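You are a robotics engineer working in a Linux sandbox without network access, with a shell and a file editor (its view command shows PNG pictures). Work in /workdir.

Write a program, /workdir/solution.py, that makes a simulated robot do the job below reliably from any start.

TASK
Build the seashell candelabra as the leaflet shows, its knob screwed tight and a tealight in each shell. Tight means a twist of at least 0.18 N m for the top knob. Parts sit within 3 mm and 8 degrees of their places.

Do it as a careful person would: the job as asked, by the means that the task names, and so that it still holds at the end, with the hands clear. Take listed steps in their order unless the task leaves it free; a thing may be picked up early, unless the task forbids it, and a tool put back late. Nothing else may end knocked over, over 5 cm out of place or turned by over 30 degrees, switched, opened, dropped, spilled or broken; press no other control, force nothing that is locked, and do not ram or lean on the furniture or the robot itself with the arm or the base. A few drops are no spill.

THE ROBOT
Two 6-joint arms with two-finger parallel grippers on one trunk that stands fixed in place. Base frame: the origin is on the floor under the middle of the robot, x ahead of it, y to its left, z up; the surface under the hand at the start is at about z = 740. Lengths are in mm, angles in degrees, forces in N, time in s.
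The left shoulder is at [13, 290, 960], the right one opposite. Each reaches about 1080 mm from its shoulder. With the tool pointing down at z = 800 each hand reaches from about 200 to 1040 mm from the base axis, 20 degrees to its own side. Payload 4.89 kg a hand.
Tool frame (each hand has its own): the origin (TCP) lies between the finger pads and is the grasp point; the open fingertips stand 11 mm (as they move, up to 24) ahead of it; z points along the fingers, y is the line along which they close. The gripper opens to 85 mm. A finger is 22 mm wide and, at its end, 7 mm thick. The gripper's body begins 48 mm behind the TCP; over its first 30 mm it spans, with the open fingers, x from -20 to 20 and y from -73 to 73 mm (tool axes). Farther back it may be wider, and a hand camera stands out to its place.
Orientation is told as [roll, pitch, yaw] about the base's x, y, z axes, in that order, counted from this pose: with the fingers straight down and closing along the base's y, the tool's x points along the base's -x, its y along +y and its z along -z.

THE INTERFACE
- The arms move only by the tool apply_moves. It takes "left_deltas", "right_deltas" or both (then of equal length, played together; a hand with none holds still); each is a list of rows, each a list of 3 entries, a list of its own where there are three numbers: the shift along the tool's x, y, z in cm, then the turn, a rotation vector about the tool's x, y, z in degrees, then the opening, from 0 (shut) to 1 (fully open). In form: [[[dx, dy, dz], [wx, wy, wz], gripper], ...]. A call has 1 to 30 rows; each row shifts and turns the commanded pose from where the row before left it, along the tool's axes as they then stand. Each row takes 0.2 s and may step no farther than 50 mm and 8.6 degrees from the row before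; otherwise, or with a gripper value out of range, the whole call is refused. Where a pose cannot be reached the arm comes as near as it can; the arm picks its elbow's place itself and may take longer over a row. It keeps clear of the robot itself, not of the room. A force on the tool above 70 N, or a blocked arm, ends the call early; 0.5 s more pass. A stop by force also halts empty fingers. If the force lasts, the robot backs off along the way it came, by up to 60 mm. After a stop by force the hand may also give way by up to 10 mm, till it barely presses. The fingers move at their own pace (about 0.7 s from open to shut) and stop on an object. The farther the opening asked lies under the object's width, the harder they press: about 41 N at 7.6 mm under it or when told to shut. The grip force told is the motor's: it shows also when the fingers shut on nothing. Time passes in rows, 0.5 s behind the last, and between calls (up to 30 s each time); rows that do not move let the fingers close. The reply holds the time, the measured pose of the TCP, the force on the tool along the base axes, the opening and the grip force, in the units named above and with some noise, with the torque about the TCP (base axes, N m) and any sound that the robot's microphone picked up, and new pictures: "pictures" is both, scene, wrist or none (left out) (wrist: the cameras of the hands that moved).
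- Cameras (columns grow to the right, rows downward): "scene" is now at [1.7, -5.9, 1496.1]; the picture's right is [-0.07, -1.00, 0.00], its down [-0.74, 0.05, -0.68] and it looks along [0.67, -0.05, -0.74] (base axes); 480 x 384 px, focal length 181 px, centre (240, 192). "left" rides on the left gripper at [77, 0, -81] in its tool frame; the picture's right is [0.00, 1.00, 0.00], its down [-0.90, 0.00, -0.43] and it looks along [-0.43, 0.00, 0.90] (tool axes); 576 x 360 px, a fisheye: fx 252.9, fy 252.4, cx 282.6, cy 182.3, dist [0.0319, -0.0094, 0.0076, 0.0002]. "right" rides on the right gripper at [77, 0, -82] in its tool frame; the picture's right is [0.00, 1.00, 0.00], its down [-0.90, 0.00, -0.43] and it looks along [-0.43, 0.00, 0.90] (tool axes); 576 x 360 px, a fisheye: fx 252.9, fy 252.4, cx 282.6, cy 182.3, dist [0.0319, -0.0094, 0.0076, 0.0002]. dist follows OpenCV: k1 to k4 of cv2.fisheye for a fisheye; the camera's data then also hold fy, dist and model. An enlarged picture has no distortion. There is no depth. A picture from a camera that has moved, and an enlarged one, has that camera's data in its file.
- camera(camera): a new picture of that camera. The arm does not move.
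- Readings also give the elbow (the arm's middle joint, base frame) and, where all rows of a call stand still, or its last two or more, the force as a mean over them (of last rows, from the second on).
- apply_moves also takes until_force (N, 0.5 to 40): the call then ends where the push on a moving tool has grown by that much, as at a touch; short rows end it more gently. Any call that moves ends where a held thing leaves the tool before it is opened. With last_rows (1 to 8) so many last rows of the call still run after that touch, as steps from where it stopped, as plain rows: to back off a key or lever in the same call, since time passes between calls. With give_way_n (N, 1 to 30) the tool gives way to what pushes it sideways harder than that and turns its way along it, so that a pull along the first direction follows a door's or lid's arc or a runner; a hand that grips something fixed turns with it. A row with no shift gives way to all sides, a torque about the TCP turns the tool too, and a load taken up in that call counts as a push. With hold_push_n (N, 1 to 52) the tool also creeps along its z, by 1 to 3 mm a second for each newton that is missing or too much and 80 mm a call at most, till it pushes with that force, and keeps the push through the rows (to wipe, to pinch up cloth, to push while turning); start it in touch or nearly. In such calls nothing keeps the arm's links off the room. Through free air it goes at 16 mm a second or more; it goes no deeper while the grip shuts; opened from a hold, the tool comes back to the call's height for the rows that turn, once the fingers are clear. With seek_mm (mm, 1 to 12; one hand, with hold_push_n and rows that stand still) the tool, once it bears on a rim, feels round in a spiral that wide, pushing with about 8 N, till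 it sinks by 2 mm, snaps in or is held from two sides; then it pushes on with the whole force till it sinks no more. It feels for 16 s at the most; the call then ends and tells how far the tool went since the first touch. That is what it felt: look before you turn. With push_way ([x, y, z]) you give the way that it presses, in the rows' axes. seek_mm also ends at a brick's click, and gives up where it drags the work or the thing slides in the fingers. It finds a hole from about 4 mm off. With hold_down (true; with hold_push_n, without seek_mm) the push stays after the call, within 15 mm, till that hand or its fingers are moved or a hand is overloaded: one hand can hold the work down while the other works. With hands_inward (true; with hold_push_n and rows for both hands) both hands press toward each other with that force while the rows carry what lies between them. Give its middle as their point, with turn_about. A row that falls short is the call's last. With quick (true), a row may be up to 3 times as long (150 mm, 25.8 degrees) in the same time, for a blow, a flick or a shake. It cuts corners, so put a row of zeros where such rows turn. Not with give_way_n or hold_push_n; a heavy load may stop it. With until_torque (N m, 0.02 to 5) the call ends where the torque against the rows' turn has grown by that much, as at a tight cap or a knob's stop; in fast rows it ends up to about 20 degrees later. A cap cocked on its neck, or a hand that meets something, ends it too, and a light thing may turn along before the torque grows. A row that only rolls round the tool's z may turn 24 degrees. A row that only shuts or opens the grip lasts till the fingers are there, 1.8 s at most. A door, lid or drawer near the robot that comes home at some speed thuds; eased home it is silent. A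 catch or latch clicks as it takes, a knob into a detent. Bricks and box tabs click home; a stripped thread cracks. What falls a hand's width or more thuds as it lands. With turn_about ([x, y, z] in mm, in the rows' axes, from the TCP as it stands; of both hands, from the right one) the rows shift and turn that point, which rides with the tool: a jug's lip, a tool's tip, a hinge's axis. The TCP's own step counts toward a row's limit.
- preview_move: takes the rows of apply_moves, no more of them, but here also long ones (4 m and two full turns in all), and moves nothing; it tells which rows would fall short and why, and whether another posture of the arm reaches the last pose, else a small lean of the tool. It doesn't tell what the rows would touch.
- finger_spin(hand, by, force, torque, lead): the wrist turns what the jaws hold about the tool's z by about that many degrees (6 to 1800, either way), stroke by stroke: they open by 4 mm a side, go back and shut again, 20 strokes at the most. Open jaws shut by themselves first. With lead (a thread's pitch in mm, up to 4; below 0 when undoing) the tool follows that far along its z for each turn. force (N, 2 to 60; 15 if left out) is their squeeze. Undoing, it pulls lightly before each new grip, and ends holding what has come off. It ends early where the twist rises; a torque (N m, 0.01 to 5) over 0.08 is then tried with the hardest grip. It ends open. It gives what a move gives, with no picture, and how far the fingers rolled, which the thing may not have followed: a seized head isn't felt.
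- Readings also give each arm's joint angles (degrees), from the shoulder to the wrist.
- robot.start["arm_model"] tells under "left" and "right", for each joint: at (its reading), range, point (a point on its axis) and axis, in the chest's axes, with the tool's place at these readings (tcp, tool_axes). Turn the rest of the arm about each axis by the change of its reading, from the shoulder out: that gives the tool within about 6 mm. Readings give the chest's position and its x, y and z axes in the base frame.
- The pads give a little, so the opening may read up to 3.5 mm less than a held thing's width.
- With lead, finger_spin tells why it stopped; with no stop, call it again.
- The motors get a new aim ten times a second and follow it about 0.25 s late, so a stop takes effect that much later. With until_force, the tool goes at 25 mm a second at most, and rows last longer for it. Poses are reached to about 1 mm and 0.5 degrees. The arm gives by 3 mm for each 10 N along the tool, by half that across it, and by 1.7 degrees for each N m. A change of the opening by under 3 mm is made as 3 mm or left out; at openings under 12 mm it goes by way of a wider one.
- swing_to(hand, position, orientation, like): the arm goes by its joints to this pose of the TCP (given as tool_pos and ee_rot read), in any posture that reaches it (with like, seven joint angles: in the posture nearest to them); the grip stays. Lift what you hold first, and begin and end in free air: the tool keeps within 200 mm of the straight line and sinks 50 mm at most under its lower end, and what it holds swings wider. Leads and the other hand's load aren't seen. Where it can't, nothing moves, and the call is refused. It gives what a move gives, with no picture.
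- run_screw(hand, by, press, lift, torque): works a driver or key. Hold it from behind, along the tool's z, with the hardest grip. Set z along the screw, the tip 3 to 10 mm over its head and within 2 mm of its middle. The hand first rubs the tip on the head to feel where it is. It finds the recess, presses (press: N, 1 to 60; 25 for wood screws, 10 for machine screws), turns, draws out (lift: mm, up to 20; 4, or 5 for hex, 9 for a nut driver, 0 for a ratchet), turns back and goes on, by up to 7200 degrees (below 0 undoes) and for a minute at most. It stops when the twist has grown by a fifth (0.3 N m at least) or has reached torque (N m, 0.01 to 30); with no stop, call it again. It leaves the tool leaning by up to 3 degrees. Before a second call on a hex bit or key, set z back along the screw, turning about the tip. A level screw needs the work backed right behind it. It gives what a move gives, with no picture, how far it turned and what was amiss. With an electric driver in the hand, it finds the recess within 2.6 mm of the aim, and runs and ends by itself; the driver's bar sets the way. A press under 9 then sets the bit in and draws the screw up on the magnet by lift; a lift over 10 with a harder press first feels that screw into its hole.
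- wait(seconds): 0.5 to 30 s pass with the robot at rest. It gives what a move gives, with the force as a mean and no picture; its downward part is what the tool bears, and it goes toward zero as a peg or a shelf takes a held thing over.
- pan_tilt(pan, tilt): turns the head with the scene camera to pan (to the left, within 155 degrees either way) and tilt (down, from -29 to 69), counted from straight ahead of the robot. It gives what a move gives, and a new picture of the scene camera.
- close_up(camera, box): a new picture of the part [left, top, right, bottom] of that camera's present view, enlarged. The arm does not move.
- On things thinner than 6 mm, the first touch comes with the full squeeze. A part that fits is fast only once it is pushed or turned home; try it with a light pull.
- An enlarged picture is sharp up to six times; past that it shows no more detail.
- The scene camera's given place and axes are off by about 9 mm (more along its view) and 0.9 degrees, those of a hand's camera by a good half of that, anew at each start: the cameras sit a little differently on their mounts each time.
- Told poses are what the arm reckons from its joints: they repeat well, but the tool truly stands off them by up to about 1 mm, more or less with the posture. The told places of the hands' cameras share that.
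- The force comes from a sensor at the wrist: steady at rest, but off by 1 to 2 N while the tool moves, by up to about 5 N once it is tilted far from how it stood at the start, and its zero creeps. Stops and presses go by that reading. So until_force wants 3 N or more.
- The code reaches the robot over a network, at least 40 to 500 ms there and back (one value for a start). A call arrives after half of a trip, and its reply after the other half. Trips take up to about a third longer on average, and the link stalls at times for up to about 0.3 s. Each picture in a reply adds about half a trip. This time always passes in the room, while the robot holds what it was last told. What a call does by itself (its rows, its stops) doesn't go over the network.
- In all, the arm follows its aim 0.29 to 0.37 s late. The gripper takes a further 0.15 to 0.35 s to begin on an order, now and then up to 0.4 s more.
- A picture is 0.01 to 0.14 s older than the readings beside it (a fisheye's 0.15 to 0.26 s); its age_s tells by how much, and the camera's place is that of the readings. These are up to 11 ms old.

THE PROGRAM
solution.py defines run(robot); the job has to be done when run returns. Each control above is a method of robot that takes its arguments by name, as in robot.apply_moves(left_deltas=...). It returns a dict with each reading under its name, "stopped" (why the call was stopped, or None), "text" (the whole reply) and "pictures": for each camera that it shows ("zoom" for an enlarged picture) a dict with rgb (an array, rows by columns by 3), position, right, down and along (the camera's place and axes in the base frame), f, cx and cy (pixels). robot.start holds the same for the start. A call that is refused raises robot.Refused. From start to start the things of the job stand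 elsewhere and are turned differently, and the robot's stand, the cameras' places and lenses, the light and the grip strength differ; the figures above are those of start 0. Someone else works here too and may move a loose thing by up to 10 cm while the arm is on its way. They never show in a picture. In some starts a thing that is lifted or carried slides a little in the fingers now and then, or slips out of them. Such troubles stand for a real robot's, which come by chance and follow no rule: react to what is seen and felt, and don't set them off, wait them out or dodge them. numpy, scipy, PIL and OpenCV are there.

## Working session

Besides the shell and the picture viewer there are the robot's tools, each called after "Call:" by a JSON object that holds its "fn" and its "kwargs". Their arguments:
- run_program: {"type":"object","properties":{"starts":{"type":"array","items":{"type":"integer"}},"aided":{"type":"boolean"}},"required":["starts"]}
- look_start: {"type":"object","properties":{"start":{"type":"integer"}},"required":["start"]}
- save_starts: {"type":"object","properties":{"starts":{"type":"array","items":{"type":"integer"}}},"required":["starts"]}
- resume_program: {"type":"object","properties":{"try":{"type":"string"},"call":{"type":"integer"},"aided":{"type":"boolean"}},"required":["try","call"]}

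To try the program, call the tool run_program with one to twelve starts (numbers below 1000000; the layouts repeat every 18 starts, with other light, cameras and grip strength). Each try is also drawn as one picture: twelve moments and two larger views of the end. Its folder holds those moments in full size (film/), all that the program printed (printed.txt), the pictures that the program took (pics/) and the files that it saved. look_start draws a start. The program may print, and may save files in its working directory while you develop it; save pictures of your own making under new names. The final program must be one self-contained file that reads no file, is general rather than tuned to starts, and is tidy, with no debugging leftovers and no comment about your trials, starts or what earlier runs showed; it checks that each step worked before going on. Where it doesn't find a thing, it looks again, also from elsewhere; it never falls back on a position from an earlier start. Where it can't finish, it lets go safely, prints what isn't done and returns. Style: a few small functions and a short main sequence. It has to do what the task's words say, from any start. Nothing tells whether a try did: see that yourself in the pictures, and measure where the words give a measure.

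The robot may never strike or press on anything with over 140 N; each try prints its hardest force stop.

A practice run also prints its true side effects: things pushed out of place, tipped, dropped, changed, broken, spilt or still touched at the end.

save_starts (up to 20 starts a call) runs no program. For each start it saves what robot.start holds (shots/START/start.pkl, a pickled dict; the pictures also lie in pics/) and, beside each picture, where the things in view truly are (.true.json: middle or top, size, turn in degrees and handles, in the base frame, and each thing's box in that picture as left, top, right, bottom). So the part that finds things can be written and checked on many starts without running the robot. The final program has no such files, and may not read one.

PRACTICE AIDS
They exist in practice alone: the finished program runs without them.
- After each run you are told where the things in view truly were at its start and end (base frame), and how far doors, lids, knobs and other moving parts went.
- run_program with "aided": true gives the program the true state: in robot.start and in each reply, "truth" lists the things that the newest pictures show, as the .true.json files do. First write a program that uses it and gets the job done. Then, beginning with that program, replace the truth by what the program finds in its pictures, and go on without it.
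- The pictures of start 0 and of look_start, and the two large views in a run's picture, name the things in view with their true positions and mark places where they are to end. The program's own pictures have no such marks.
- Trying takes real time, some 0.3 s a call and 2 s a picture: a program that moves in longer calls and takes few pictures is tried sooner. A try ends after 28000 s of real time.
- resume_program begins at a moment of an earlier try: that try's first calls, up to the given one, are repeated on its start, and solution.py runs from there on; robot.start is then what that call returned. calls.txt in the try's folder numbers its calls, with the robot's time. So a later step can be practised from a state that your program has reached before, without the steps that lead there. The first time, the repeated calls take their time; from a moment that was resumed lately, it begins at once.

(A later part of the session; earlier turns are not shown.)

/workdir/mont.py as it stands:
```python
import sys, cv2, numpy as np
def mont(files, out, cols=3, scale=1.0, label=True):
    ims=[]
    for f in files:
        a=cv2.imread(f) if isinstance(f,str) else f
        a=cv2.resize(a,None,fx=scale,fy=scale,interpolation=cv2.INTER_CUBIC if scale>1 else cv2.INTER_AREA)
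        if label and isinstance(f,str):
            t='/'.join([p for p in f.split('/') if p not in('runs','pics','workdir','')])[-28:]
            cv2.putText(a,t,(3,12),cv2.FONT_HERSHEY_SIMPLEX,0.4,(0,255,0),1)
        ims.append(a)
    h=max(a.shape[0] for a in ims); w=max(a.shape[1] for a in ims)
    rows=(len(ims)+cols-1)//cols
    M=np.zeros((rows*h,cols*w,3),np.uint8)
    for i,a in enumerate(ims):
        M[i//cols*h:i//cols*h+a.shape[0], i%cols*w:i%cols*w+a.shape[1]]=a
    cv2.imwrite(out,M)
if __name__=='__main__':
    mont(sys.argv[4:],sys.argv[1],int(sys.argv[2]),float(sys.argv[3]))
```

```bash
cd /workdir && cat src/g_bench.py src/h_job.py
```

```text
# ---------------------------------------------------------------- what is known of the table and the things on it

class Bench:
    """`loose` lists the Parts on the table, `built` those on the base (in its frame), one for each step done."""

    def __init__(self, robot):
        self.robot, self.hands = robot, [Hand(robot, "left"), Hand(robot, "right")]
        self.loose, self.built = [], []
        for hand in self.hands:
            hand.go(hand.home)
        pic = robot.pan_tilt(pan=0, tilt=48)["pictures"]["scene"]
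        self.head, self.base = View(pic, told_pose(pic)), frame()
        self.find_room()

    def parts(self):
        return self.loose + [Part(part.kind, self.base @ part.T) for part in self.built]

    def others(self, but):
        """All parts but the one that lies at this frame."""
        return [part for part in self.parts() if but is None or norm(part.T[:3, 3] - but[:3, 3]) > 1]

    def cover(self, but=None):
        things = [(part.kind.shape, part.T) for part in self.others(but)] + [(LEAFLET, self.leaflet)]
        return [piece for shape, T in things + [(BASE, self.base)] * (but is not self.base) for piece in shape.at(T)]

    def points(self, but=None):
        things = [(part.kind.cloud, part.T) for part in self.others(but)] + [(LEAFLET_CLOUD, self.leaflet)]
        return np.vstack([carry(T, cloud) for cloud, T in things + [(BASE_CLOUD, self.base)] * (but is not self.base)])

    def spaces(self, but=None):
        pts = self.points(but)
        return {hand: Space(hand.sign, self.table, pts) for hand in self.hands}

    def on_table(self, pts, margin):
        return np.all(np.abs(carry(inv(self.table), pts)[..., :2]) < HALF_TABLE - margin, axis=-1)

    def seat(self, step):
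        """Where the step's part belongs, going by the part that carries it."""
        if step.support is None:
            return self.base @ step.seat
        return self.base @ self.built[step.support].T @ inv(STEPS[step.support].seat) @ step.seat

    def move(self, hand, T):
        """Takes a hand to a free pose by a free way; the other hand is parked first."""
        for other in self.hands:
            if other is not hand and norm(other.pose[:3, 3] - other.home[:3, 3]) > 5:
                self.travel(other, other.home)
        self.travel(hand, T)

    def travel(self, hand, T):
        load = hand.load and carry(hand.load.T, hand.load.kind.cloud)
        hand.follow(self.spaces()[hand].route(hand.pose, T, max(hand.asked, hand.opening), load))
        hand.hover = T

    def park(self):
        for hand in self.hands:
            if norm(hand.pose[:3, 3] - hand.home[:3, 3]) > 5:
                self.travel(hand, hand.home)

    def zoom(self, pts):
        """An enlarged picture from the head that takes in these points."""
        px = self.head.project(pts)
        box = np.clip([px.min(axis=0), px.max(axis=0)], 0, self.head.size).round().ravel().tolist()
        return View(self.robot.close_up(camera="scene", box=box)["pictures"]["zoom"], self.head.pose)

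    def find_room(self):
        _, self.table = self.head.search(TABLE_TOP, frame([720, 0, TABLE]), around(240, 6), grain=6)
        self.table = fit_level(self.head, TABLE_TOP, self.table, (10, 6), turns=False)
        _, self.leaflet = self.head.search(LEAFLET, shifted(self.table, [190, 0, 0]), around(150, 5), range(-12, 13, 3), 5)
        self.leaflet = fit_level(self.head, LEAFLET, self.leaflet, (10, 6, 5))

    def find_base(self):
        """Looks for the base, and what is built on it, with the head."""
        self.park()
        view = View(self.robot.camera(camera="scene")["pictures"]["scene"], self.head.pose)
        shape = joined(BASE, [(part.kind.shape, part.T) for part in self.built])
        cells = carry(self.table, grid(np.arange(-300, 181, 120), np.arange(-360, 361, 120), [0]))
        turns, found = yaw_of(self.base) + np.arange(-42, 43, 6), []
        for cell in sorted(cells, key=lambda cell: norm(cell - self.base[:3, 3]))[:9 if self.built else None]:
            found.append(view.search(shape, frame(cell), around(60, 4), turns, 4))
        for _, T in sorted(found, key=lambda hit: -hit[0])[:3]:
            score, T = locate_base(self.zoom(carry(T, BASE_CLOUD * [1.7, 1.7, 1.2])), shape, T, 9)
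            if score > 0.5:
                self.base = T
                return
        raise Trouble("the base is not in sight")

    def calibrate(self):
        """Measures where the cameras truly sit: the hands' by their fingers and the base, the head's by the base."""
        self.find_base()
        first = self.base
        for hand in self.hands:
            views, way = [], -25 * hand.sign
            for yaw, tilt, hand.asked in ((way, 0, 85), (way + 60, 0, 34), (way - 60, 20, 60)):
                T = tool_frame(self.base[:3, 3] - 20 * heading(yaw) - 35 * heading(way), yaw, tilt)
                self.move(hand, raised(hand.sign, T, TABLE + 235))
                views.append(hand.look(np.vstack([carry(self.base, square(90, PLATE_TOP)),
                                                  carry(hand.pose, grid([0], [-55, 55], [-10, 25]))])))
            hand.mount, self.base = fit_mount(views, hand.mount, self.base)
            hand.ground = table_tint(views[0].behind(BASE.at(self.base)), self.base[:3, 3])
        self.park()
        view = self.zoom(carry(first, BASE_CLOUD * [1.4, 1.4, 1.1]))
        score, seen = locate_base(view, BASE, frame(first[:3, 3], yaw_of(self.base)), 9)
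        if score < 0.5:
            raise Trouble("the base has been moved")
        pose = shifted(view.pose, self.base[:3, 3] - seen[:3, 3])
        x, _ = fit_edges(lambda x: [(view, pose @ nudge(x), BASE, self.base)], [6, 6, 12, 0.6, 0.6, 0.6], (5, 4, 3, 2, 1.5, 1.5))
        self.head.pose = pose @ nudge(x)
        self.find_room()

    def wanted(self):
        """The kinds of all parts that are still to be built in and have not been found."""
        kinds = [step.kind for step in STEPS[len(self.built):]]
        for part in self.loose:
            kinds.remove(part.kind)
        return kinds

    def collect(self, views):
        """Adds the wanted parts that lie on the table in these pictures, each with the middle of what it shows."""
        cells = carry(self.table, grid(np.arange(-360, 361, 40), np.arange(-520, 521, 40), [0]))
        found, cover = [], self.cover()
        for view, area in views:
            view = view.behind(cover)
            own = [(cell, table_tint(view, cell)) for cell in cells if np.all(np.abs(cell[:2] - area[0]) <= area[1])]
            found += [hit for kind in set(self.wanted()) for hit in spot_parts(view, kind, own)]
        for score, T, kind in sorted(found, key=lambda hit: -hit[0]):
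            cloud = carry(T, kind.cloud)
            if score > kind.sure and kind in self.wanted() and self.on_table(cloud, 5).all() and not overlap(cloud, self.points()):
                self.loose.append(Part(kind, T))

    def survey(self):
        """Finds the loose parts with the head."""
        self.park()
        self.loose, half = [], HALF_TABLE / [2, 3]
        middles = carry(self.table, grid([-half[0], half[0]], [-2 * half[1], 0, 2 * half[1]], [0]))
        self.collect([(self.zoom(middle + square(1, 10) * [*(half + 60), 1]), (middle[:2], half)) for middle in middles])

    def scout(self, kind):
        """Looks over the table with the hands' cameras till a part of this kind is found."""
        half = HALF_TABLE / [3, 4]
        middles = carry(self.table, grid(np.arange(-2, 3, 2) * half[0], np.arange(-3, 4, 2) * half[1], [0]))
        for middle in sorted(middles, key=lambda middle: norm(middle - self.base[:3, 3] - [100, 0, 0])):
            if any(part.kind is kind for part in self.loose):
                return
            hand = self.hands[int(middle[1] < self.table[1, 3])]
            way = azimuth_to(hand.sign, middle)
            poses = [raised(hand.sign, tool_frame(middle - back * heading(way), way, tilt), TABLE + 300)
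                     for back, tilt in ((0, 0), (100, 10), (200, 25), (300, 35))]
            poses = [T for T in poses if self.spaces()[hand].gaps(T, 85).min() > 15]
            if poses:
                hand.asked = 85
                self.move(hand, poses[0])
                self.collect([(hand.look(middle + square(1, 10) * [*(half + 40), 1]), (middle[:2], half + 20))])


# ---------------------------------------------------------------- taking parts up and setting them down

LOOK_RISE = 70
KNOB_TORQUE = 0.26


def look_rise(step):
    return step.drop + (15 if step.support is None else 60)


def in_frame(kind, T, margin):
    """Points round a part, for a picture of it."""
    return carry(T, kind.cloud) + around(margin, margin)[:, None]


def resting_place(bench, part, *groups):
    """A free frame on the table that a grip out of each group can reach, and that grip of the first group."""
    spaces, spots = bench.spaces(part.T), grid(np.arange(420, 821, 40), np.arange(-400, 401, 40), [TABLE])
    spots = spots[bench.on_table(spots, 90)]
    free = cdist(spots[:, :2], bench.points(part.T)[:, :2]).min(axis=1) - norm(part.kind.cloud[:, :2]).max()
    worth = np.minimum(free, 60) - norm(spots - [600, np.clip(part.T[1, 3], -150, 150), TABLE]) / 10
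    for spot in [spots[k] for k in np.argsort(-worth) if free[k] > 20][:20]:
        options = []
        for T in [frame(spot, yaw) for yaw in range(0, 360, 30)]:
            best = [min(((g.cost + strain(spaces[g.hand], T @ g.tool, g.hold.width, LOOK_RISE), g) for g in group[:8]),
                        key=lambda pair: pair[0]) for group in groups]
            options.append((sum(cost for cost, _ in best), T, best[0][1]))
        cost, T, grip = min(options, key=lambda option: option[0])
        if cost < np.inf:
            return T, grip
    raise Trouble(f"there is no free place to set the {part.kind.name} down")


def choose(bench, step):
    """A loose part for this step, a grip for it and, if the seat needs another grip, where to set it down first."""
    kind, options = step.kind, []
    places = grips(bench.spaces(), kind, bench.seat(step), look_rise(step), *[(0,)] * (kind is KNOBS))
    places = [grip for grip in places if grip.hold.cost < 50]
    for part in bench.loose:
        picks = grips(bench.spaces(part.T), kind, part.T, LOOK_RISE) if part.kind is kind else []
        if picks and places:
            options.append((*best_pair(kind, picks, places), part, picks))
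    if not options:
        raise Trouble(f"no {kind.name} can be reached" if places else "its seat is out of reach")
    cost, grip, part, picks = min(options, key=lambda option: option[0])
    if grip:
        return part, grip, None
    return (part, *resting_place(bench, part, picks, places)[::-1])


def approach(bench, step):
    """Brings a hand over a part for this step, and has a close look at it. Returns as `choose` does."""
    if not any(part.kind is step.kind for part in bench.loose):
        bench.scout(step.kind)
    for _ in range(5):
        part, grip, spot = choose(bench, step)
        kind, hand = part.kind, grip.hand
        hand.asked = grip.hold.width + JAW_PLAY
        bench.move(hand, shifted(part.T @ grip.tool, LOOK_RISE * UP))
        view = hand.look(in_frame(kind, part.T, 18).reshape(-1, 3)).behind(bench.cover(part.T))
        turns = np.arange(0, 360, 4) if kind.shape is SHELL else grid([0, 180], range(-10, 11, 2)).sum(axis=1)
        score, T = locate(view, kind, part.T, 12, turns)
        if score < 0.8 * kind.sure:
            raise Trouble("it does not lie where it was seen")
        seen = Part(kind, T)
        bench.loose = [seen if other is part else other for other in bench.loose]
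        if norm(T[:3, 3] - part.T[:3, 3]) < 8 and abs(wrap(yaw_of(T) - yaw_of(part.T))) < 8:
            return seen, grip, spot
    raise Trouble("it looks different each time")


def take(bench, part, grip):
    """Comes down on a part from above, grips it and lifts it."""
    hand, tool = grip.hand, part.T @ grip.tool
    hand.go(shifted(tool, 35 * UP), until_force=8)
    hand.go(tool, step=4, until_force=6)
    hand.jaws(part.kind.squeeze)
    hand.grip = grip
    if not hand.holds():
        hand.jaws(grip.hold.width + JAW_PLAY)
        raise Trouble("the fingers did not close on it")
    off = (inv(hand.pose) @ part.T - inv(grip.tool))[:3, 3]
    hand.load = Part(part.kind, shifted(inv(grip.tool), off * [1, 0, 1]))
    bench.loose = [other for other in bench.loose if other is not part]
    hand.rise()


def ease_down(hand, level, catches=()):
    """Lowers the load till it bears, giving way to pushes from the side; returns its height over `level`.

    It goes slowly near that level and through `catches`, the spans of height in which it may meet an edge.
    """
    zero, push, touched = hand.force, np.zeros(3), False
    for _ in range(40):
        height, side = (hand.pose @ hand.load.T)[2, 3] - level, norm(push[:2])
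        bears = push[2] > 11 and side < 1.5 or push[2] > 15 or height < 2 and (touched or push[2] > 4) and side < 3
        if bears or height < -3:
            break
        give = push * [1, 1, 0] / side * min(0.15 + 0.13 * side, 1) if side > 1 else np.zeros(3)
        if touched or push[2] > 2.5:
            touched = hand.shift(give - (0 if push[2] > 8 and side >= 1.5 else 1.2) * UP)
        else:
            low, top = max(span for span in ((-4, 3), *catches) if span[0] < height - 0.9)
            down, step = (height - top, 5) if height > top + 2 else (height - low, 1.2)
            if side > 1:
                hand.shift(give)
            touched = hand.shift(-down * UP, step, until_force=4 if step < 2 else 6)
        if not hand.holds():
            raise Trouble("it slipped out of the fingers")
        push = hand.force - zero
    return (hand.pose @ hand.load.T)[2, 3] - level


def let_go(hand):
    hand.jaws(hand.grip.hold.width + JAW_PLAY)
    hand.load = None
    hand.rise()


def lay_down(bench, hand, T):
    kind = hand.load.kind
    bench.move(hand, shifted(T @ inv(hand.load.T), LOOK_RISE * UP))
    ease_down(hand, TABLE)
    let_go(hand)
    bench.loose.append(Part(kind, T))


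def fetch(bench, step):
    """Returns a hand that holds this step's part in a grip that reaches the seat."""
    for _ in range(3):
        part, grip, spot = approach(bench, step)
        take(bench, part, grip)
        if spot is None:
            return grip.hand
        lay_down(bench, grip.hand, spot)
    raise Trouble("no grip suits both the part and its seat")


# ---------------------------------------------------------------- building

def seated_tool(bench, hand, step):
    """The easiest frame of the tool that puts its load on the step's seat."""
    space, turns = bench.spaces()[hand], range(0, 360, 15 if step.kind.round else 360)
    tools = [bench.seat(step) @ frame(yaw=yaw) @ inv(hand.load.T) for yaw in turns]
    costs = [strain(space, tool, hand.grip.hold.width, look_rise(step)) for tool in tools]
    if min(costs) == np.inf:
        raise Trouble("its seat is out of reach in this grip")
    return tools[np.argmin(costs)]


def take_aim(bench, hand, step):
    """Holds the load over its seat and measures both; returns the tool's frame with the load seated."""
    tool = seated_tool(bench, hand, step)
    turn = yaw_of(inv(bench.seat(step)) @ tool @ hand.load.T) if step.kind.round else 0
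    bench.move(hand, shifted(tool, look_rise(step) * UP))
    kind, T = (POST, bench.base) if step.support is None else bench.parts()[len(bench.loose) + step.support]
    mark = PEGS if kind is ARMS else kind
    view = hand.look(np.vstack([*in_frame(mark, T, 8), *in_frame(step.kind, hand.pose @ hand.load.T, 8)]))
    score, held = locate_load(view.behind(bench.cover()), hand.load)
    if score < 0.3:
        raise Trouble("it has shifted too far in the fingers")
    hand.load = Part(step.kind, held)
    view = view.behind(bench.cover(T) + step.kind.shape.at(hand.pose @ hand.load.T))
    score, seen = locate_base(view, BASE, T, 9) if kind is POST else locate(view, mark, T, 9)
    if score < 0.8 * mark.sure:
        raise Trouble(f"the {kind.name} is not where it was")
    if kind is POST:
        off = seen[:3, 3] - T[:3, 3]
        bench.base = seen if norm(off) > 2 else frame(T[:3, 3] + off / 3, yaw_of(T) + wrap(yaw_of(seen) - yaw_of(T)) / 3)
    else:
        bench.built[step.support] = Part(kind, inv(bench.base) @ seen)
    return bench.seat(step) @ frame(yaw=turn) @ inv(hand.load.T)


def set_on(bench, hand, step):
    """Slides the load down into its seat; the knob only as far as the tip of the screw."""
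    stop = 6 if step.kind is KNOBS else 0
    for offset in ((0, 0), (0, 0), (2, 0), (-2, 0), (0, 2), (0, -2)):
        tool = shifted(take_aim(bench, hand, step), [*offset, 0])
        hand.go(shifted(tool, (step.drop + 9) * UP))
        hand.go(shifted(tool, (step.drop + 5) * UP))
        catches = [(max(step.drop - stop - 22, -4), step.drop - stop + 5)]
        if abs(ease_down(hand, bench.seat(step)[2, 3] + stop, catches)) < 2.5:
            return
        hand.rise()
    raise Trouble("it does not go into its seat")


def screw_down(hand):
    """Turns the knob till it is tight."""
    for _ in range(6):
        stopped = hand.read(hand.robot.finger_spin(hand=hand.side, by=1800, force=15, torque=KNOB_TORQUE, lead=1))
        if stopped:
            break
    print("spin", stopped, (hand.pose @ hand.load.T)[2, 3] - TABLE)


def confirm(bench, hand, step):
    """Looks at the part that has been let go, and notes it as built."""
    seat = bench.seat(step)
    view = hand.look(in_frame(step.kind, seat, 10).reshape(-1, 3)).behind(bench.cover())
    score, T = locate(view, step.kind, seat, 5)
    bench.built.append(Part(step.kind, inv(bench.base) @ seat))


def recover(bench):
    """Sets down what a hand still holds, and looks at everything afresh."""
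    for hand in bench.hands:
        if hand.load and not hand.holds():
            hand.load = None
        hand.rise()
        if hand.load:
            grip = hand.grip._replace(tool=inv(hand.load.T))
            lay_down(bench, hand, resting_place(bench, Part(hand.load.kind, hand.pose @ hand.load.T), [grip])[0])
    bench.find_base()
    bench.survey()


def do_step(bench, step):
    for _ in range(6):
        try:
            hand = fetch(bench, step)
            set_on(bench, hand, step)
            if step.kind is KNOBS:
                screw_down(hand)
            let_go(hand)
            return confirm(bench, hand, step)
        except Trouble as trouble:
            print(f"{step.kind.name}: {trouble}; trying again")
            recover(bench)
    raise Trouble(f"the {step.kind.name} could not be fitted")


def bring_within_reach(bench):
    """Sets the base a little nearer if no hand could turn the knob on it where it stands."""
    knob = next(step for step in STEPS if step.kind is KNOBS)

    def ease(T):
        found = grips(bench.spaces(bench.base), KNOBS, T @ knob.seat, look_rise(knob) + 10, (0,))
        return found[0].cost if found and not overlap(carry(T, around(81, 6)), bench.points(bench.base)) else np.inf

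    if grips(bench.spaces(), KNOBS, bench.base @ knob.seat, look_rise(knob) + 10, (0,)):
        return
    cost, by = min(((length + ease(shifted(bench.base, length * heading(way))), length * heading(way))
                    for length in (42, 80, 120) for way in range(120, 241, 30)), key=lambda pair: pair[0])
    holds = grips(bench.spaces(bench.base), POST, bench.base, 50)
    if cost == np.inf or not holds:
        raise Trouble("the base stands too far off")
    hand = holds[0].hand
    hand.asked = POST.holds[0].width + JAW_PLAY
    bench.move(hand, shifted(bench.base @ holds[0].tool, 50 * UP))
    hand.go(bench.base @ holds[0].tool, step=4, until_force=6)
    hand.jaws(0)
    hand.grip = holds[0]
    for leg in (8 * UP, by, -8 * UP):
        hand.shift(leg, step=5)
    let_go(hand)
    bench.find_base()


def get_ready(bench):
    for _ in range(4):
        try:
            bench.calibrate()
            bench.survey()
            return bring_within_reach(bench)
        except Trouble as trouble:
            print(f"Getting ready: {trouble}; trying again")
    raise Trouble("the base could not be measured")


def run(robot):
    bench = Bench(robot)
    try:
        get_ready(bench)
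        for step in STEPS:
            do_step(bench, step)
    except Trouble as trouble:
        print(f"Not done: {trouble}.")
    bench.park()
```

```bash
cd /workdir && cat devlog.py t_lib.py build.py ed.py tmp/r.py; nproc; free -g
```

```text
# ---- dev logging
import pickle, time, traceback
np.set_printoptions(precision=1, suppress=True, linewidth=200)
DEV = dict(truth=[], recs=[], t0=time.time(), sim=0, bench=None)
def say(*a): print(f"[{DEV['sim']:4.0f}|{time.time()-DEV['t0']:4.0f}]", *a, flush=True)
class Spy:
    def __init__(s, robot): s.r = robot; s.start = robot.start; s.Refused = robot.Refused
    def __getattr__(s, name):
        f = getattr(s.r, name)
        def call(**kw):
            r = f(**kw)
            if r.get('pictures'): DEV['truth'] = r.get('truth') or []; DEV['pic'] = list(r['pictures'].values())[0]
            DEV['sim'] = r.get('time_s', DEV['sim'])
            if r.get('stopped') or name == 'finger_spin': 'as much as was asked' in str(r.get('stopped')) or say('   !', name, r.get('stopped'), r.get('fingers rolled', ''))
            return r
        return call
def near_truth(name, T):
    ts = [t for t in DEV['truth'] if name.split()[-1] in t['name']]
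    if not ts: return ''
    c = carry(T, [2.8 if 'shell' in name else 0, 0, 0])
    t = min(ts, key=lambda t: norm(np.array([*t['centre'][:2], t['foot_top_z'][0]]) - c))
    return f"| err {c - [*t['centre'][:2], t['foot_top_z'][0]]} yaw {wrap(yaw_of(T) - t['yaw'], 90 if name == 'base' else 360):.0f} tilt {t['tilt']}"
def record(tag, view, **kw):
    b = DEV['bench']; pk = lambda p: p and (p.kind.name, p.T)
    DEV['recs'].append(dict(tag=tag, pic=DEV['pic'], pose=view.pose, tool=getattr(view, 'tool', None), truth=DEV['truth'], base=b.base, leaflet=b.leaflet, table=b.table,
        loose=[pk(p) for p in b.loose], built=[pk(p) for p in b.built], hands=[dict(pose=h.pose, opening=h.opening, load=pk(h.load), mount=h.mount) for h in b.hands], **kw))
def wrapfn(name, after):
    f = globals()[name]
    def g(*a, **k):
        r = f(*a, **k); after(r, *a, **k); return r
    globals()[name] = g
def _locate(r, view, kind, T, reach, turns=None):
    say(f'  locate {kind.name} {r[0]:.2f} d', r[1][:3, 3] - T[:3, 3], f'{wrap(yaw_of(r[1]) - yaw_of(T)):.1f}', near_truth(kind.name, r[1]))
    record('locate', view, kind=kind.name, T=T, result=r, reach=reach, turns=turns, ground=view.ground, peg=kind is PEGS)
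def _base(r, view, shape, T, reach):
    say(f'  base {r[0]:.2f} d', r[1][:2, 3] - T[:2, 3], f'{wrap(yaw_of(r[1]) - yaw_of(T)):.1f}', near_truth('base', r[1])); record('base', view, T=T, result=r)
def _load(r, view, load):
    a, b, T = DEV['load']; D = T @ inv(load.T)
    say(f'  load {a:.2f}>{b:.2f}', 'SLID' * (r[1] is not load.T), 'd', view.tool[:3, :3] @ (T[:3, 3] - load.T[:3, 3]), f'pitch {np.degrees(np.arctan2(D[0, 2], D[0, 0])):.1f}', near_truth(load.kind.name, view.tool @ r[1])); record('load', view, result=(b, T))
def _choose(r, bench, step):
    say(f'step {len(bench.built)} {step.kind.name} at', r[0].T[:2, 3], r[1].hand.side, tuple(r[1].hold[:2]), 'tilt', r[1].tilt, f'cost {r[1].cost:.1f}', '' if r[2] is None else f'restage {r[2][:2, 3]}')
wrapfn('locate', _locate); wrapfn('locate_base', _base); wrapfn('locate_load', _load); wrapfn('choose', _choose)
wrapfn('fit_mount', lambda r, views, m, b: say('mount', (inv(m) @ r[0])[:3, 3], near_truth('base', r[1])))
wrapfn('take', lambda r, bench, part, grip: say(f'  took, opening {grip.hand.opening}'))
_ease, _shift = ease_down, Hand.shift
def ease_down(hand, level, *a, **k):
    p0, f0, trace = hand.pose, hand.force, []
    def shift(s, by, *aa, **kk):
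        r = _shift(s, by, *aa, **kk); F = s.force - f0
        trace.append(f"{(s.pose @ s.load.T)[2, 3] - level:.1f}" + (f"{F.round(0).astype(int).tolist()}".replace(' ', '') if norm(F) > 1.2 else '') + '!' * bool(r)); return r
    Hand.shift = shift
    try: return _ease(hand, level, *a, **k)
    finally: Hand.shift = _shift; say('  ease side', hand.pose[:2, 3] - p0[:2, 3], ' '.join(trace))
_survey = Bench.survey
def survey(s):
    _survey(s); say('survey: missing', [k.name for k in s.wanted()])
Bench.survey = survey
_init = Bench.__init__
def init(s, robot): DEV['bench'] = s; _init(s, robot)
Bench.__init__ = init
_run = run
def run(robot):
    try: _run(Spy(robot)); say('END built', len(DEV['bench'].built))
    except Exception: traceback.print_exc(file=__import__('sys').stdout)
    pickle.dump(DEV['recs'], open('recs.pkl', 'wb'))
import pickle,sys,time,glob
DEV={}
for f in sorted(glob.glob('/workdir/src/[a-h]_*.py')): exec(compile(open(f).read(),f,'exec'))
from mont import mont
from meas import plane_view
np.set_printoptions(precision=2,suppress=True,linewidth=200)
N=frame([77,0,-81.3])@frame(pitch=-25.5)@frame(yaw=90)
def load(k): return pickle.load(open(glob.glob(f'/workdir/runs/00[89]_start{k}/log.pkl')[0],'rb'))
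def mk(entry,mount=N,op=None):
    z,(p,R)=entry
    tool=frame(p); tool[:3,:3]=R
    v=View(z,tool@mount); v.tool=tool
    if op is not None:
        v.pads,rest=finger_shapes(op); v=v.behind([(tool,s) for s in rest])
    return v
def draw(view,shape,T,sp=1.5,g=0.6,im=None,col=(0,255,0)):
    if im is None: im=(255*(view.rgb[...,::-1]/255.)**g).astype(np.uint8).copy()
    pts,px,n,_=view.edges(shape,T,sp)
    for p in px: cv2.circle(im,(int(p[0]*8),int(p[1]*8)),6,col,-1,cv2.LINE_AA,3)
    return im
def pv(v,*a,**k):
    z=dict(rgb=v.rgb,f=v.f,cx=v.centre[0],cy=v.centre[1],position=v.pose[:3,3],right=v.pose[:3,0],down=v.pose[:3,1],along=v.pose[:3,2])
    return plane_view(z,*a,**k)
KINDS={k.name:k for k in [BEADS,ARMS,KNOBS,TEALIGHTS,POST]+SHELLS}
def recs(run): return pickle.load(open(f'/workdir/runs/{run}/recs.pkl','rb'))
def rview(r):
    """view (fingers as cover), bench, hand dict"""
    b=Bench.__new__(Bench); b.base,b.leaflet,b.table=r['base'],r['leaflet'],r['table']
    b.loose=[Part(KINDS[n],T) for n,T in r['loose']]; b.built=[Part(KINDS[n],T) for n,T in r['built']]
    v=View(r['pic'],r['pose']); h=None
    if r['tool'] is not None:
        h=dict(min(r['hands'],key=lambda h:norm(h['pose'][:3,3]-r['tool'][:3,3])))
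        pads,f=finger_shapes(h['opening']); v=v.behind([(r['tool'],s) for s in f]); v.tool,v.pads=r['tool'],pads
        if h['load']: h['load']=Part(KINDS[h['load'][0]],h['load'][1])
    v.ground=r.get('ground',v.ground)
    return v,b,h
def rdraw(r,g=.6):
    v,b,h=rview(r); s,T=r['result']
    if r['tag']=='load': v=v.behind(b.cover()); im=draw(v,h['load'].kind.shape,v.tool@T,1,g,col=(0,0,255)); im=draw(v,h['load'].kind.shape,v.tool@h['load'].T,1,im=im)
    else:
        c=b.cover(b.base if r['tag']=='base' else r['T'])
        if h and h['load']: c+=h['load'].kind.shape.at(v.tool@h['load'].T)
        im=draw(v.behind(c),BASE if r['tag']=='base' else PEG if r.get('peg') else KINDS[r['kind']].shape,T,1.5,g)
    cv2.putText(im,f"{r['tag']} {r.get('kind','')} {s:.2f}",(4,20),0,.6,(0,0,255),2)
    return cv2.resize(im,(576,576)) if im.shape[0]!=576 else im
import glob,sys
s=''.join(open(f).read() for f in sorted(glob.glob('/workdir/src/*.py')))
if 'dev' in sys.argv: s+=open('/workdir/devlog.py').read()
for a in sys.argv[1:]:
    if a.endswith('.py'): s+=open(a).read()
compile(s,'solution.py','exec'); open('/workdir/solution.py','w').write(s); print(len(s.splitlines()),'lines')
def sub(f,*pairs):
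    s=open(f).read()
    for a,b in zip(pairs[::2],pairs[1::2]):
        if isinstance(a,tuple): a=s[s.index(a[0]):s.index(a[1],s.index(a[0])+1)] if a[1] else s[s.index(a[0]):]
        assert a in s,(f,a); s=s.replace(a,b)
    open(f,'w').write(s)
import sys; sys.path.insert(0,'/workdir')
from t_lib import *
R=recs(sys.argv[1])
if len(sys.argv)==2:
    print(' '.join(f"{i}:{r['tag']}/{r.get('kind','')[:3]}/{r['result'][0]:.2f}" for i,r in enumerate(R)))
else: mont([rdraw(R[int(i)]) for i in sys.argv[2:]],'/workdir/tmp/a.png',3,.85)
2
               total        used        free      shared  buff/cache   available
Mem:               3           0           3           0           0           3
Swap:              0           0           0
```

```bash
cd /workdir && cut -c1-220 runs/017_start3/printed.txt | head -150
```

```text
[   7|  15]   base 0.81 d [-4.6  2.5] 6.8 | err [13.1  6.9  0. ] yaw -0 tilt 0
[  24|  28] mount [ 3.2  1.8 -0.6] | err [-0.2 -0.3  0. ] yaw -0 tilt 0
[  42|  45] mount [ 5.7 -0.6  1.2] | err [0.1 0.3 0. ] yaw -0 tilt 0
[  47|  50]   base 0.80 d [ 0.  -0.2] 0.1 | err [13.2  6.7  0. ] yaw -0 tilt 0
[  47| 110] survey: missing []
[ 104| 165]   base 0.83 d [-1.6 -2.2] 0.1 | err [-0.3 -0.2  0. ] yaw -0 tilt 0
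[ 104| 166] step 0 bead at [757.5 393.5] left (0, 0) tilt 40 cost 2.0 
[ 113| 171]   locate bead 0.76 d [-0.6 -0.7  0. ] 0.0 | err [-1.1 -0.2  0. ] yaw 49 tilt 0
[ 123| 182]   took, opening 28.5
[ 127| 188]   load 0.58>0.62  d [-2.1  0.6  1.3] pitch 3.0 | err [-0.5  0.3 -0.2] yaw 49 tilt 0
[ 127| 188]   base 0.86 d [0.4 0. ] -0.0 | err [ 0.2 -0.1  0. ] yaw -0 tilt 0
[ 145| 216]   ease side [-1.  -0.7] 128.7 3.6 -0.4!
[ 151| 222]   locate bead 0.73 d [-1.2  0.3  0. ] -0.0 | err [-0.4  0.1  0. ] yaw -130 tilt 0
[ 151| 222] step 1 arm at [778.3 275.1] left (-7, 180) tilt 20 cost 1.4 
[ 154| 226]   locate arm 0.72 d [-0.1 -0.8  0. ] -0.3 | err [-0.8  0.3  0. ] yaw -0 tilt 0
[ 165| 237]   took, opening 16.0
[ 170| 245]   load 0.72>0.73  d [-0.1  0.   0.2] pitch 0.4 | err [-0.9 -0.3 -0.2] yaw -0 tilt 0
[ 170| 245]   base 0.77 d [ 1.7 -1.3] -0.2 | err [ 1.6 -1.4  0. ] yaw -0 tilt 0
[ 187| 271]   ease side [-0.1 -0.1] 117.0[1,0,1]! 116.9[1,0,3] 116.8[0,0,5] 116.7[0,0,6] 116.5[-1,1,10] 116.4[-1,1,11]
[ 190| 277]   load 0.72>0.73  d [-0.1  0.   0.1] pitch 0.3 | err [-1.5 -0.2  0.7] yaw -0 tilt 0
[ 190| 278]   base 0.77 d [-0.3  0.4] 0.0 | err [ 1.2 -1.   0. ] yaw -0 tilt 0
[ 219| 321]   ease side [-1.7  1. ] 115.9! 115.9[-3,1,1] 115.4[-1,1,1] 114.2[-3,1,0]! 114.0[-1,1,1] 113.9[-1,1,1] 109.4[-4,1,2]! 108.4 3.1 0.2!
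[ 224| 328]   locate arm 0.63 d [-2.2  1.2  0. ] 0.0 | err [-1.3  0.6  5. ] yaw -0 tilt 3
[ 224| 328] step 2 bead at [751.3 171.1] left (0, 0) tilt 40 cost 2.0 
[ 228| 332]   locate bead 0.81 d [-0.1 -0.7  0. ] 0.0 | err [-0.8  0.4  0. ] yaw 77 tilt 0
[ 238| 344]   took, opening 28.5
[ 242| 352]   load 0.59>0.60  d [-1.7  0.5  0.1] pitch 9.0 | err [-0.7  0.3 -0.1] yaw 76 tilt 1
[ 242| 352]   base 0.85 d [-1.4  0.8] 0.0 | err [ 0.1 -0.5  0. ] yaw -0 tilt 0
[ 272| 406]   ease side [-0.6  1. ] 98.1! 98.3[-2,1,2] 98.2[0,3,2] 96.1! 95.6[-1,0,2] 94.5 68.2! 68.3[-3,1,1] 67.2 1.1 0.3[0,0,1]!
[ 277| 413]   locate bead 0.73 d [-1.2  0.8  0. ] 0.0 | err [-0.2 -0.2  0. ] yaw -13 tilt 3
[ 277| 413] step 3 arm at [670.3 248.1] left (-7, 180) tilt 0 cost 0.4 
[ 281| 417]   locate arm 0.75 d [ 0.9 -0.8  0. ] 0.1 | err [-0.8  0.3  0. ] yaw 0 tilt 0
[ 292| 429]   took, opening 16.0
[ 298| 439]   load 0.72>0.72  d [-0.1 -0.2  0.5] pitch 0.6 | err [-0.4 -0.6  0.2] yaw -0 tilt 1
[ 298| 439]   base 0.62 d [-0.5  1.5] 0.0 | err [0.5 0.5 0. ] yaw -0 tilt 0
[ 319| 475]   ease side [-0.4 -0.3] 74.0 23.4[-1,-1,-1]! 22.5 3.2[-1,-2,1] 3.1 0.0!
[ 324| 482]   locate arm 0.67 d [-1.3 -0.5  0. ] -0.1 | err [-0.2 -0.6  5. ] yaw -0 tilt 3
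[ 324| 482] step 4 bead at [653.3 360.7] left (0, 0) tilt 40 cost 2.0 
[ 329| 487]   locate bead 0.77 d [-0.8 -0.7  0. ] 0.0 | err [-0.5 -0.   0. ] yaw -51 tilt 0
[ 340| 499]   took, opening 28.8
[ 345| 509]   load 0.56>0.59  d [-1.1 -1.8  1.2] pitch 3.0 | err [-0.5 -1.1 -0.2] yaw -51 tilt 0
[ 345| 509]   base 0.77 d [-1.1  0.1] -0.1 | err [-0.3 -0.4  0. ] yaw -0 tilt 0
[ 363| 541]   ease side [-0.8 -0.7] 58.4 2.7[-1,3,1] 2.7 -0.2!
[ 367| 548]   locate bead 0.79 d [-1.2 -1.   0. ] 0.0 | err [-0.8 -0.5  0. ] yaw -125 tilt 2
[ 367| 549] step 5 arm at [905.3 301.1] left (8, 0) tilt 20 cost 3.0 
[ 373| 555]   locate arm 0.64 d [-1. -1.  0.] -0.3 | err [0.3 0.1 0. ] yaw -0 tilt 0
[ 384| 566]    ! apply_moves stopped in row 6 (left hand): the held thing left the tool; the commanded pose is now the measured one 
arm: the left hand was stopped on its way up: stopped in row 6 (left hand): the held thing left the tool; the commanded pose is now the measured one; trying again
[ 388| 575]   base 0.72 d [-2.3 -2.2] 0.0 | err [-1.  -0.1  0. ] yaw -0 tilt 0
[ 388| 596] survey: missing []
[ 388| 596] step 5 arm at [912.3 298.1] left (8, 0) tilt 20 cost 2.9 
[ 414| 619]   locate arm 0.62 d [-0.5 -0.2  0. ] 0.5 | err [-0.2  0.9  0. ] yaw -0 tilt 0
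[ 425| 631]   took, opening 16.0
[ 428| 637]   load 0.65>0.67  d [ 1.  -0.3 -0.9] pitch -0.4 | err [0.8 0.2 0.2] yaw -0 tilt 0
[ 428| 637]   base 0.68 d [ 1.  -0.1] -0.0 | err [-0.  -0.2  0. ] yaw -0 tilt 0
[ 443| 661]   ease side [0.4 0.2] 39.2 2.7 0.0!
[ 448| 668]   locate arm 0.58 d [-2.4  1.1  0. ] 0.2 | err [-2.6  1.3  5. ] yaw -0 tilt 3
[ 448| 668] step 6 bead at [1070.3  231.7] left (0, 330) tilt 40 cost 2.9 
[ 454| 675]   locate bead 0.71 d [-1.8  1.   0. ] -0.0 | err [-1.5  0.6  0. ] yaw -28 tilt 0
[ 465| 686]   took, opening 29.1
[ 471| 696]   load 0.59>0.60  d [ 1.  -0.3  0.4] pitch 0.0 | err [-1.1  0.1  0.3] yaw -28 tilt 0
[ 471| 696]   base 0.77 d [ 0.5 -0.1] -0.0 | err [-0.2 -0.2  0. ] yaw -0 tilt 0
[ 485| 719]   ease side [-1.   0.3] 23.0 3.3 -0.5[1,0,1]!
[ 490| 728]   locate bead 0.76 d [ 1.2 -0.5  0. ] -0.0 | err [ 0.7 -0.7  0. ] yaw 32 tilt 2
[ 490| 728] step 7 arm at [925.3 451.1] left (-7, 0) tilt 0 cost 0.6 
[ 496| 734]   locate arm 0.70 d [-0.4 -0.6  0. ] -1.3 | err [-0.1  0.5  0. ] yaw -0 tilt 0
[ 507| 745]   took, opening 16.0
[ 511| 752]   load 0.66>0.69  d [ 0.3  0.8 -1.3] pitch -0.4 | err [-0.4 -0.2 -0.5] yaw -0 tilt 0
[ 511| 753]   base 0.72 d [ 0.3 -0. ] 0.0 | err [-0.3 -0.2  0. ] yaw -0 tilt 0
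[ 523| 773]   ease side [-0.5  0.2] 2.8 -0.4[0,0,1]!
[ 527| 784]   locate arm 0.51 d [0.5 0.9 0. ] -0.1 | err [-0.2  0.3 14. ] yaw -0 tilt 9
[ 527| 784] step 8 knob at [913.9 163.3] left (0, 0) tilt 0 cost 1.7 
[ 532| 790]   locate knob 0.75 d [0.4 0.6 0. ] -0.0 
[ 543| 802]   took, opening 29.6
[ 546| 808]   load 0.65>0.75 SLID d [0.1 0.  3.5] pitch -12.0 
[ 546| 808]   base 0.65 d [ 0.6 -0.5] 0.1 | err [ 0.1 -0.7  0. ] yaw -0 tilt 0
knob: the left hand did not arrive: out of reach; trying again
[ 575| 845]   ease side [-0.6 -0.1] 5.9[-1,1,5]! 5.8[-1,1,4] 5.8[-1,1,7] 5.7[1,-1,8] 5.7[1,-1,8] 5.7[-3,1,12] 5.7[-2,0,11] 5.7[0,-1,11] 5.7[-1,2,13] 5.6[-1,1,13] 5.6[0,-1,13]
[ 584| 859]   base 0.60 d [1.8 1.9] 0.2 | err [-0.9 -0.   0. ] yaw -0 tilt 0
[ 584| 870] survey: missing []
[ 584| 871] step 8 knob at [576.1  41.5] left (0, 0) tilt 0 cost 0.0 
[ 601| 881]   locate knob 0.69 d [ 4.4 -1.2  0. ] -0.0 
[ 612| 892]   took, opening 29.6
[ 616| 898]   load 0.64>0.69  d [ 0.7 -0.  -0.3] pitch -3.0 
[ 616| 898]   base 0.64 d [ 0.9 -0.6] -0.2 | err [ 0.  -0.6  0. ] yaw -0 tilt 0
[ 622| 912]   ease side [-0.6 -0.1] 0.0!
[ 689|1163]    ! finger_spin None 1070.0
[ 753|1336]    ! finger_spin None 900.0
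[ 788|1419]    ! finger_spin the twist at the wrist rose to the torque asked for 202.0
spin the twist at the wrist rose to the torque asked for 162.42416743446802
[ 792|1423]   locate knob 0.68 d [0.3 0.3 0. ] 0.0 
[ 792|1423] step 9 purple shell at [ 871.3 -320.9] right (0, 160) tilt 0 cost 3.0 
[ 802|1432]   locate purple shell 0.82 d [-0.5 -0.4  0. ] 26.0 | err [-0.5 -0.5  0. ] yaw 0 tilt 0
[ 802|1433] step 9 purple shell at [ 870.8 -321.3] right (0, 180) tilt 0 cost 1.2 
[ 814|1444]   locate purple shell 0.78 d [-0.2 -0.1  0. ] -0.4 | err [-0.7 -0.7  0. ] yaw -0 tilt 0
[ 826|1457]   took, opening 56.3
[ 834|1471]   load 0.74>0.76  d [ 0.7 -0.2 -0.5] pitch -0.5 | err [ 0.3 -0.4  0.7] yaw -0 tilt 1
[ 834|1471]   locate arm 0.57 d [ 0.6 -0.3  0. ] 0.0 | err [-0.6 -0.   0. ] yaw -0 tilt 0
[ 842|1486]   ease side [ 0.5 -0.1] -0.0[0,0,2]!
[ 846|1493]   locate purple shell 0.74 d [1.3 0.1 0. ] 0.2 | err [0.4 0.4 0. ] yaw 0 tilt 0
[ 846|1494] step 10 orange shell at [697.7  32.1] left (0, -20) tilt 20 cost 5.5 restage [580.  40.]
[ 855|1504]   locate orange shell 0.75 d [3.4 2.5 0. ] 45.9 | err [0.3 0.3 0. ] yaw -0 tilt 0
[ 855|1504] step 10 orange shell at [701.1  34.5] left (3, 270) tilt 40 cost 4.8 restage [580.  40.]
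[ 859|1509]   locate orange shell 0.78 d [0.6 0.2 0. ] -0.7 | err [0.9 0.5 0. ] yaw -1 tilt 0
[ 870|1524]   took, opening 54.1
[ 879|1539]   ease side [ 0.  -0.2] 2.6 -0.2[1,0,2]!
[ 883|1544] step 10 orange shell at [580.  40.] right (0, 180) tilt 0 cost 0.6 
[ 891|1553]   locate orange shell 0.86 d [-0.1 -0.6  0. ] 0.2 | err [-0.1 -0.8  0. ] yaw 0 tilt 0
[ 903|1566]   took, opening 56.3
[ 909|1576]   load 0.74>0.75  d [ 0.1  0.5 -0.3] pitch -0.2 | err [-0.1  0.1  0.1] yaw 0 tilt 0
[ 909|1576]   locate arm 0.72 d [0.7 0.2 0. ] -0.0 | err [-0.4 -0.7  0. ] yaw -0 tilt 0
[ 916|1589]   ease side [0.2 0.2] 1.9[1,1,-1]!
[ 920|1598]   locate orange shell 0.77 d [0.5 1.  0. ] 0.1 | err [-0.3  0.   0. ] yaw -0 tilt 0
[ 920|1599] step 11 pink shell at [ 959.3 -393.1] right (0, -20) tilt 30 cost 3.6 restage [ 580. -240.]
[ 925|1605]   locate pink shell 0.71 d [-1.3  1.7  0. ] 0.7 | err [-1.3  0.1  0. ] yaw 1 tilt 0
[ 938|1617]   took, opening 56.8
[ 947|1631]   ease side [0.8 0.5] 2.7 0.1[0,0,1]!
[ 951|1635] step 11 pink shell at [ 580. -240.] left (0, 0) tilt 20 cost 1.0 
[ 959|1644]   locate pink shell 0.78 d [ 0.7 -1.9  0. ] -0.1 | err [-0.5  0.1  0. ] yaw -0 tilt 0
[ 971|1656]   took, opening 56.3
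[ 975|1662]   load 0.69>0.70  d [ 1.5 -0.5 -0.7] pitch -0.2 | err [ 0.3  0.6 -0.3] yaw -0 tilt 0
[ 975|1662]   locate arm 0.64 d [ 0.4 -0.   0. ] -0.0 | err [0.4 0.2 0. ] yaw -0 tilt 0
[ 987|1699]   ease side [-1.  -0.2] 5.0! 3.5[-1,0,1] 3.6[-2,0,-1] -0.1!
[ 992|1707]   locate pink shell 0.77 d [-0.1  0.3  0. ] -0.9 | err [0.6 0.  0. ] yaw -1 tilt 0
[ 992|1707] step 12 white shell at [ 858.5 -417.3] right (3, 270) tilt 40 cost 4.6 
[1001|1716]   locate white shell 0.58 d [-1.   2.1  0. ] 21.9 | err [-1.1  2.2  0. ] yaw 24 tilt 0
[1001|1717] step 12 white shell at [ 857.5 -415.3] right (3, 270) tilt 40 cost 4.2 
[1004|1721]   locate white shell 0.49 d [ 0.8 -0.1  0. ] 96.0 | err [-4.3  0.7  0. ] yaw 120 tilt 0
[1004|1721] step 12 white shell at [ 858.3 -415.4] right (0, 180) tilt 30 cost 1.6 restage [ 580. -240.]
[1008|1726]   locate white shell 0.63 d [-1.1 -0.4  0. ] -119.4 | err [-0.6  0.9  0. ] yaw 0 tilt 0
[1008|1726] step 12 white shell at [ 857.2 -415.8] right (3, 270) tilt 30 cost 4.1 
[1012|1730]   locate white shell 0.55 d [ 1.4 -0.5  0. ] -0.2 | err [0.8 0.4 0. ] yaw 0 tilt 0
[1023|1741]    ! apply_moves stopped in row 5 (right hand): the held thing left the tool; the commanded pose is now the measured one 
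white shell: the right hand was stopped on its way up: stopped in row 5 (right hand): the held thing left the tool; the commanded pose is now the measured one; trying again
[1027|1751]   base 0.68 d [1.9 2. ] -0.1 | err [-0.8  0.1  0. ] yaw -0 tilt 0
[1027|1761] survey: missing []
[1027|1761] step 12 white shell at [ 864.9 -414.9] right (3, 270) tilt 40 cost 8.6 
[1044|1771]   locate white shell 0.52 d [0.4 1.1 0. ] 25.8 | err [-1.4 -0.1  0. ] yaw 24 tilt 0
[1044|1771] step 12 white shell at [ 865.3 -413.8] right (0, 180) tilt 20 cost 1.5 restage [ 580. -240.]
[1048|1777]   locate white shell 0.61 d [ 0.1 -0.2  0. ] -23.6 | err [-0.2 -0.2  0. ] yaw 0 tilt 0
[1048|1777] step 12 white shell at [ 865.4 -414. ] right (0, 180) tilt 20 cost 1.7 restage [ 580. -240.]
[1052|1782]   locate white shell 0.57 d [-0.1  0.1  0. ] 0.2 | err [-0.3 -0.1  0. ] yaw 0 tilt 0
[1064|1793]   took, opening 56.3
[1075|1808]   ease side [ 0.4 -0.1] 2.3 1.1[0,0,1]!
[1079|1812] step 12 white shell at [ 580. -240.] left (0, 180) tilt 0 cost 0.0 
[1087|1821]   locate white shell 0.56 d [0.9 1.7 0. ] 142.1 | err [ 3.1 -1.1  0. ] yaw 143 tilt 0
[1087|1821] step 12 white shell at [ 580.9 -238.3] left (0, 0) tilt 0 cost 0.3 
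[1092|1826]   locate white shell 0.55 d [0.6 0.3 0. ] -46.9 | err [ 1.8 -1.9  0. ] yaw 96 tilt 0
[1092|1826] step 12 white shell at [ 581.6 -238.1] left (0, 0) tilt 0 cost 0.6 
[1096|1831]   locate white shell 0.66 d [ 0.8 -0.9  0. ] -96.8 | err [-0.4  0.1  0. ] yaw -1 tilt 0
```

```bash
cd /workdir && cut -c1-220 runs/017_start3/printed.txt | tail -n +151 | head -30; python3 tmp/r.py 017_start3
```

```text
[1096|1832] step 12 white shell at [ 582.4 -239. ] left (0, 180) tilt 0 cost 0.0 
[1102|1838]   locate white shell 0.59 d [-1.5  0.5  0. ] 145.2 | err [ 3.2 -1.1  0. ] yaw 145 tilt 0
[1102|1838] step 12 white shell at [ 580.9 -238.5] left (0, 0) tilt 0 cost 0.2 
[1106|1843]   locate white shell 0.55 d [0.8 0.4 0. ] -48.0 | err [ 1.9 -1.9  0. ] yaw 97 tilt 0
white shell: it looks different each time; trying again
[1112|1855]   base 0.68 d [1.9 2. ] -0.0 | err [-0.8  0.1  0. ] yaw -0 tilt 0
[1112|1866] survey: missing []
[1112|1866] step 12 white shell at [ 581.5 -237.5] left (0, 180) tilt 0 cost 0.1 
[1130|1876]   locate white shell 0.74 d [ 1.  -1.4  0. ] 8.6 | err [-0.3  0.1  0. ] yaw -0 tilt 0
[1130|1876] step 12 white shell at [ 582.5 -238.9] left (0, 180) tilt 0 cost 0.0 
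[1134|1881]   locate white shell 0.60 d [-1.5  0.5  0. ] 144.0 | err [ 3.3 -1.1  0. ] yaw 144 tilt 0
[1134|1881] step 12 white shell at [ 581.  -238.4] left (0, 0) tilt 0 cost 0.2 
[1138|1886]   locate white shell 0.53 d [0.4 0.5 0. ] -46.9 | err [ 1.7 -1.7  0. ] yaw 97 tilt 0
[1138|1886] step 12 white shell at [ 581.4 -237.9] left (0, 0) tilt 0 cost 0.6 
[1142|1892]   locate white shell 0.66 d [ 1.1 -1.   0. ] -97.2 | err [-0.2  0.2  0. ] yaw -1 tilt 0
[1142|1892] step 12 white shell at [ 582.6 -238.9] left (0, 180) tilt 0 cost 0.0 
[1148|1898]   locate white shell 0.58 d [-1.4  0.5  0. ] 145.5 | err [ 3.4 -1.   0. ] yaw 145 tilt 0
white shell: it looks different each time; trying again
[1154|1909]   base 0.68 d [1.9 2. ] 0.0 | err [-0.8  0.1  0. ] yaw -0 tilt 0
[1154|1920] survey: missing []
[1154|1920] step 12 white shell at [ 581.3 -238.5] left (0, 180) tilt 0 cost 0.1 
[1172|1931]   locate white shell 0.74 d [ 1.  -0.6  0. ] 8.3 | err [-0.5  0.   0. ] yaw -1 tilt 0
[1172|1932] step 12 white shell at [ 582.3 -239.1] left (0, 180) tilt 0 cost 0.0 
[1176|1937]   locate white shell 0.58 d [-1.3  0.8  0. ] 145.8 | err [ 3.3 -0.9  0. ] yaw 145 tilt 0
[1176|1937] step 12 white shell at [ 581.  -238.3] left (0, 0) tilt 0 cost 0.2 
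[1180|1942]   locate white shell 0.54 d [0.4 0.5 0. ] -48.5 | err [ 1.7 -1.6  0. ] yaw 97 tilt 0
[1180|1942] step 12 white shell at [ 581.4 -237.8] left (0, 0) tilt 0 cost 0.6 
[1184|1948]   locate white shell 0.68 d [ 1.1 -0.8  0. ] -97.2 | err [-0.3  0.4  0. ] yaw -1 tilt 0
[1184|1948] step 12 white shell at [ 582.5 -238.7] left (0, 180) tilt 0 cost 0.0 
[1190|1955]   locate white shell 0.60 d [-1.5  0.5  0. ] 145.5 | err [ 3.2 -0.8  0. ] yaw 145 tilt 0
0:base//0.81 1:base//0.80 2:base//0.83 3:locate/bea/0.76 4:load//0.62 5:base//0.86 6:locate/bea/0.73 7:locate/arm/0.72 8:load//0.73 9:base//0.77 10:load//0.73 11:base//0.77 12:locate/arm/0.63 13:locate/bea/0.81 14:load//0.60 15:base//0.85 16:locate/bea/0.73 17:locate/arm/0.75 18:load//0.72 19:base//0.62 20:locate/arm/0.67 21:locate/bea/0.77 22:load//0.59 23:base//0.77 24:locate/bea/0.79 25:locate/arm/0.64 26:base//0.72 27:locate/arm/0.62 28:load//0.67 29:base//0.68 30:locate/arm/0.58 31:locate/bea/0.71 32:load//0.60 33:base//0.77 34:locate/bea/0.76 35:locate/arm/0.70 36:load//0.69 37:base//0.72 38:locate/arm/0.51 39:locate/kno/0.75 40:load//0.75 41:base//0.65 42:base//0.60 43:locate/kno/0.69 44:load//0.69 45:base//0.64 46:locate/kno/0.68 47:locate/pur/0.82 48:locate/pur/0.78 49:load//0.76 50:locate/arm/0.57 51:locate/pur/0.74 52:locate/ora/0.75 53:locate/ora/0.78 54:locate/ora/0.86 55:load//0.75 56:locate/arm/0.72 57:locate/ora/0.77 58:locate/pin/0.71 59:locate/pin/0.78 60:load//0.70 61:locate/arm/0.64 62:locate/pin/0.77 63:locate/whi/0.58 64:locate/whi/0.49 65:locate/whi/0.63 66:locate/whi/0.55 67:base//0.68 68:locate/whi/0.52 69:locate/whi/0.61 70:locate/whi/0.57 71:locate/whi/0.56 72:locate/whi/0.55 73:locate/whi/0.66 74:locate/whi/0.59 75:locate/whi/0.55 76:base//0.68 77:locate/whi/0.74 78:locate/whi/0.60 79:locate/whi/0.53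 80:locate/whi/0.66 81:locate/whi/0.58 82:base//0.68 83:locate/whi/0.74 84:locate/whi/0.58 85:locate/whi/0.54 86:locate/whi/0.68 87:locate/whi/0.60 88:base//0.68 89:locate/whi/0.58 90:locate/whi/0.55 91:locate/whi/0.66 92:locate/whi/0.59 93:locate/whi/0.55 94:base//0.68 95:locate/whi/0.73 96:locate/whi/0.54 97:locate/whi/0.69 98:locate/whi/0.59 99:locate/whi/0.55 100:base//0.68
```

```bash
cd /workdir && python3 tmp/r.py 017_start3 63 64 71 72 73 74; cat tmp/y3.py
```

```text
import sys; sys.path.insert(0,'/workdir'); sys.path.insert(0,'/workdir/tmp')
from y1 import *
rng=np.random.default_rng(0)
for name,v,P in cases():
    g=table_tint(v,P[:3,3]); tint=np.median(v.colours(carry(P,SHELL_SPOTS))[1][0],axis=0)-g; kind=max(SHELLS,key=lambda s:likeness(s,tint)+0.01*norm(s.tint))
    t0=time.time(); s,T=locate(v,kind,shifted(P,[*rng.uniform(-7,7,2),0])@frame(yaw=rng.uniform(0,360)),12,range(0,360,4))
    print(name,kind.name[:3],tint,f'{s:.2f}',T[:2,3]-P[:2,3],round(wrap(yaw_of(T)-yaw_of(P)),1),round(time.time()-t0,1))
```

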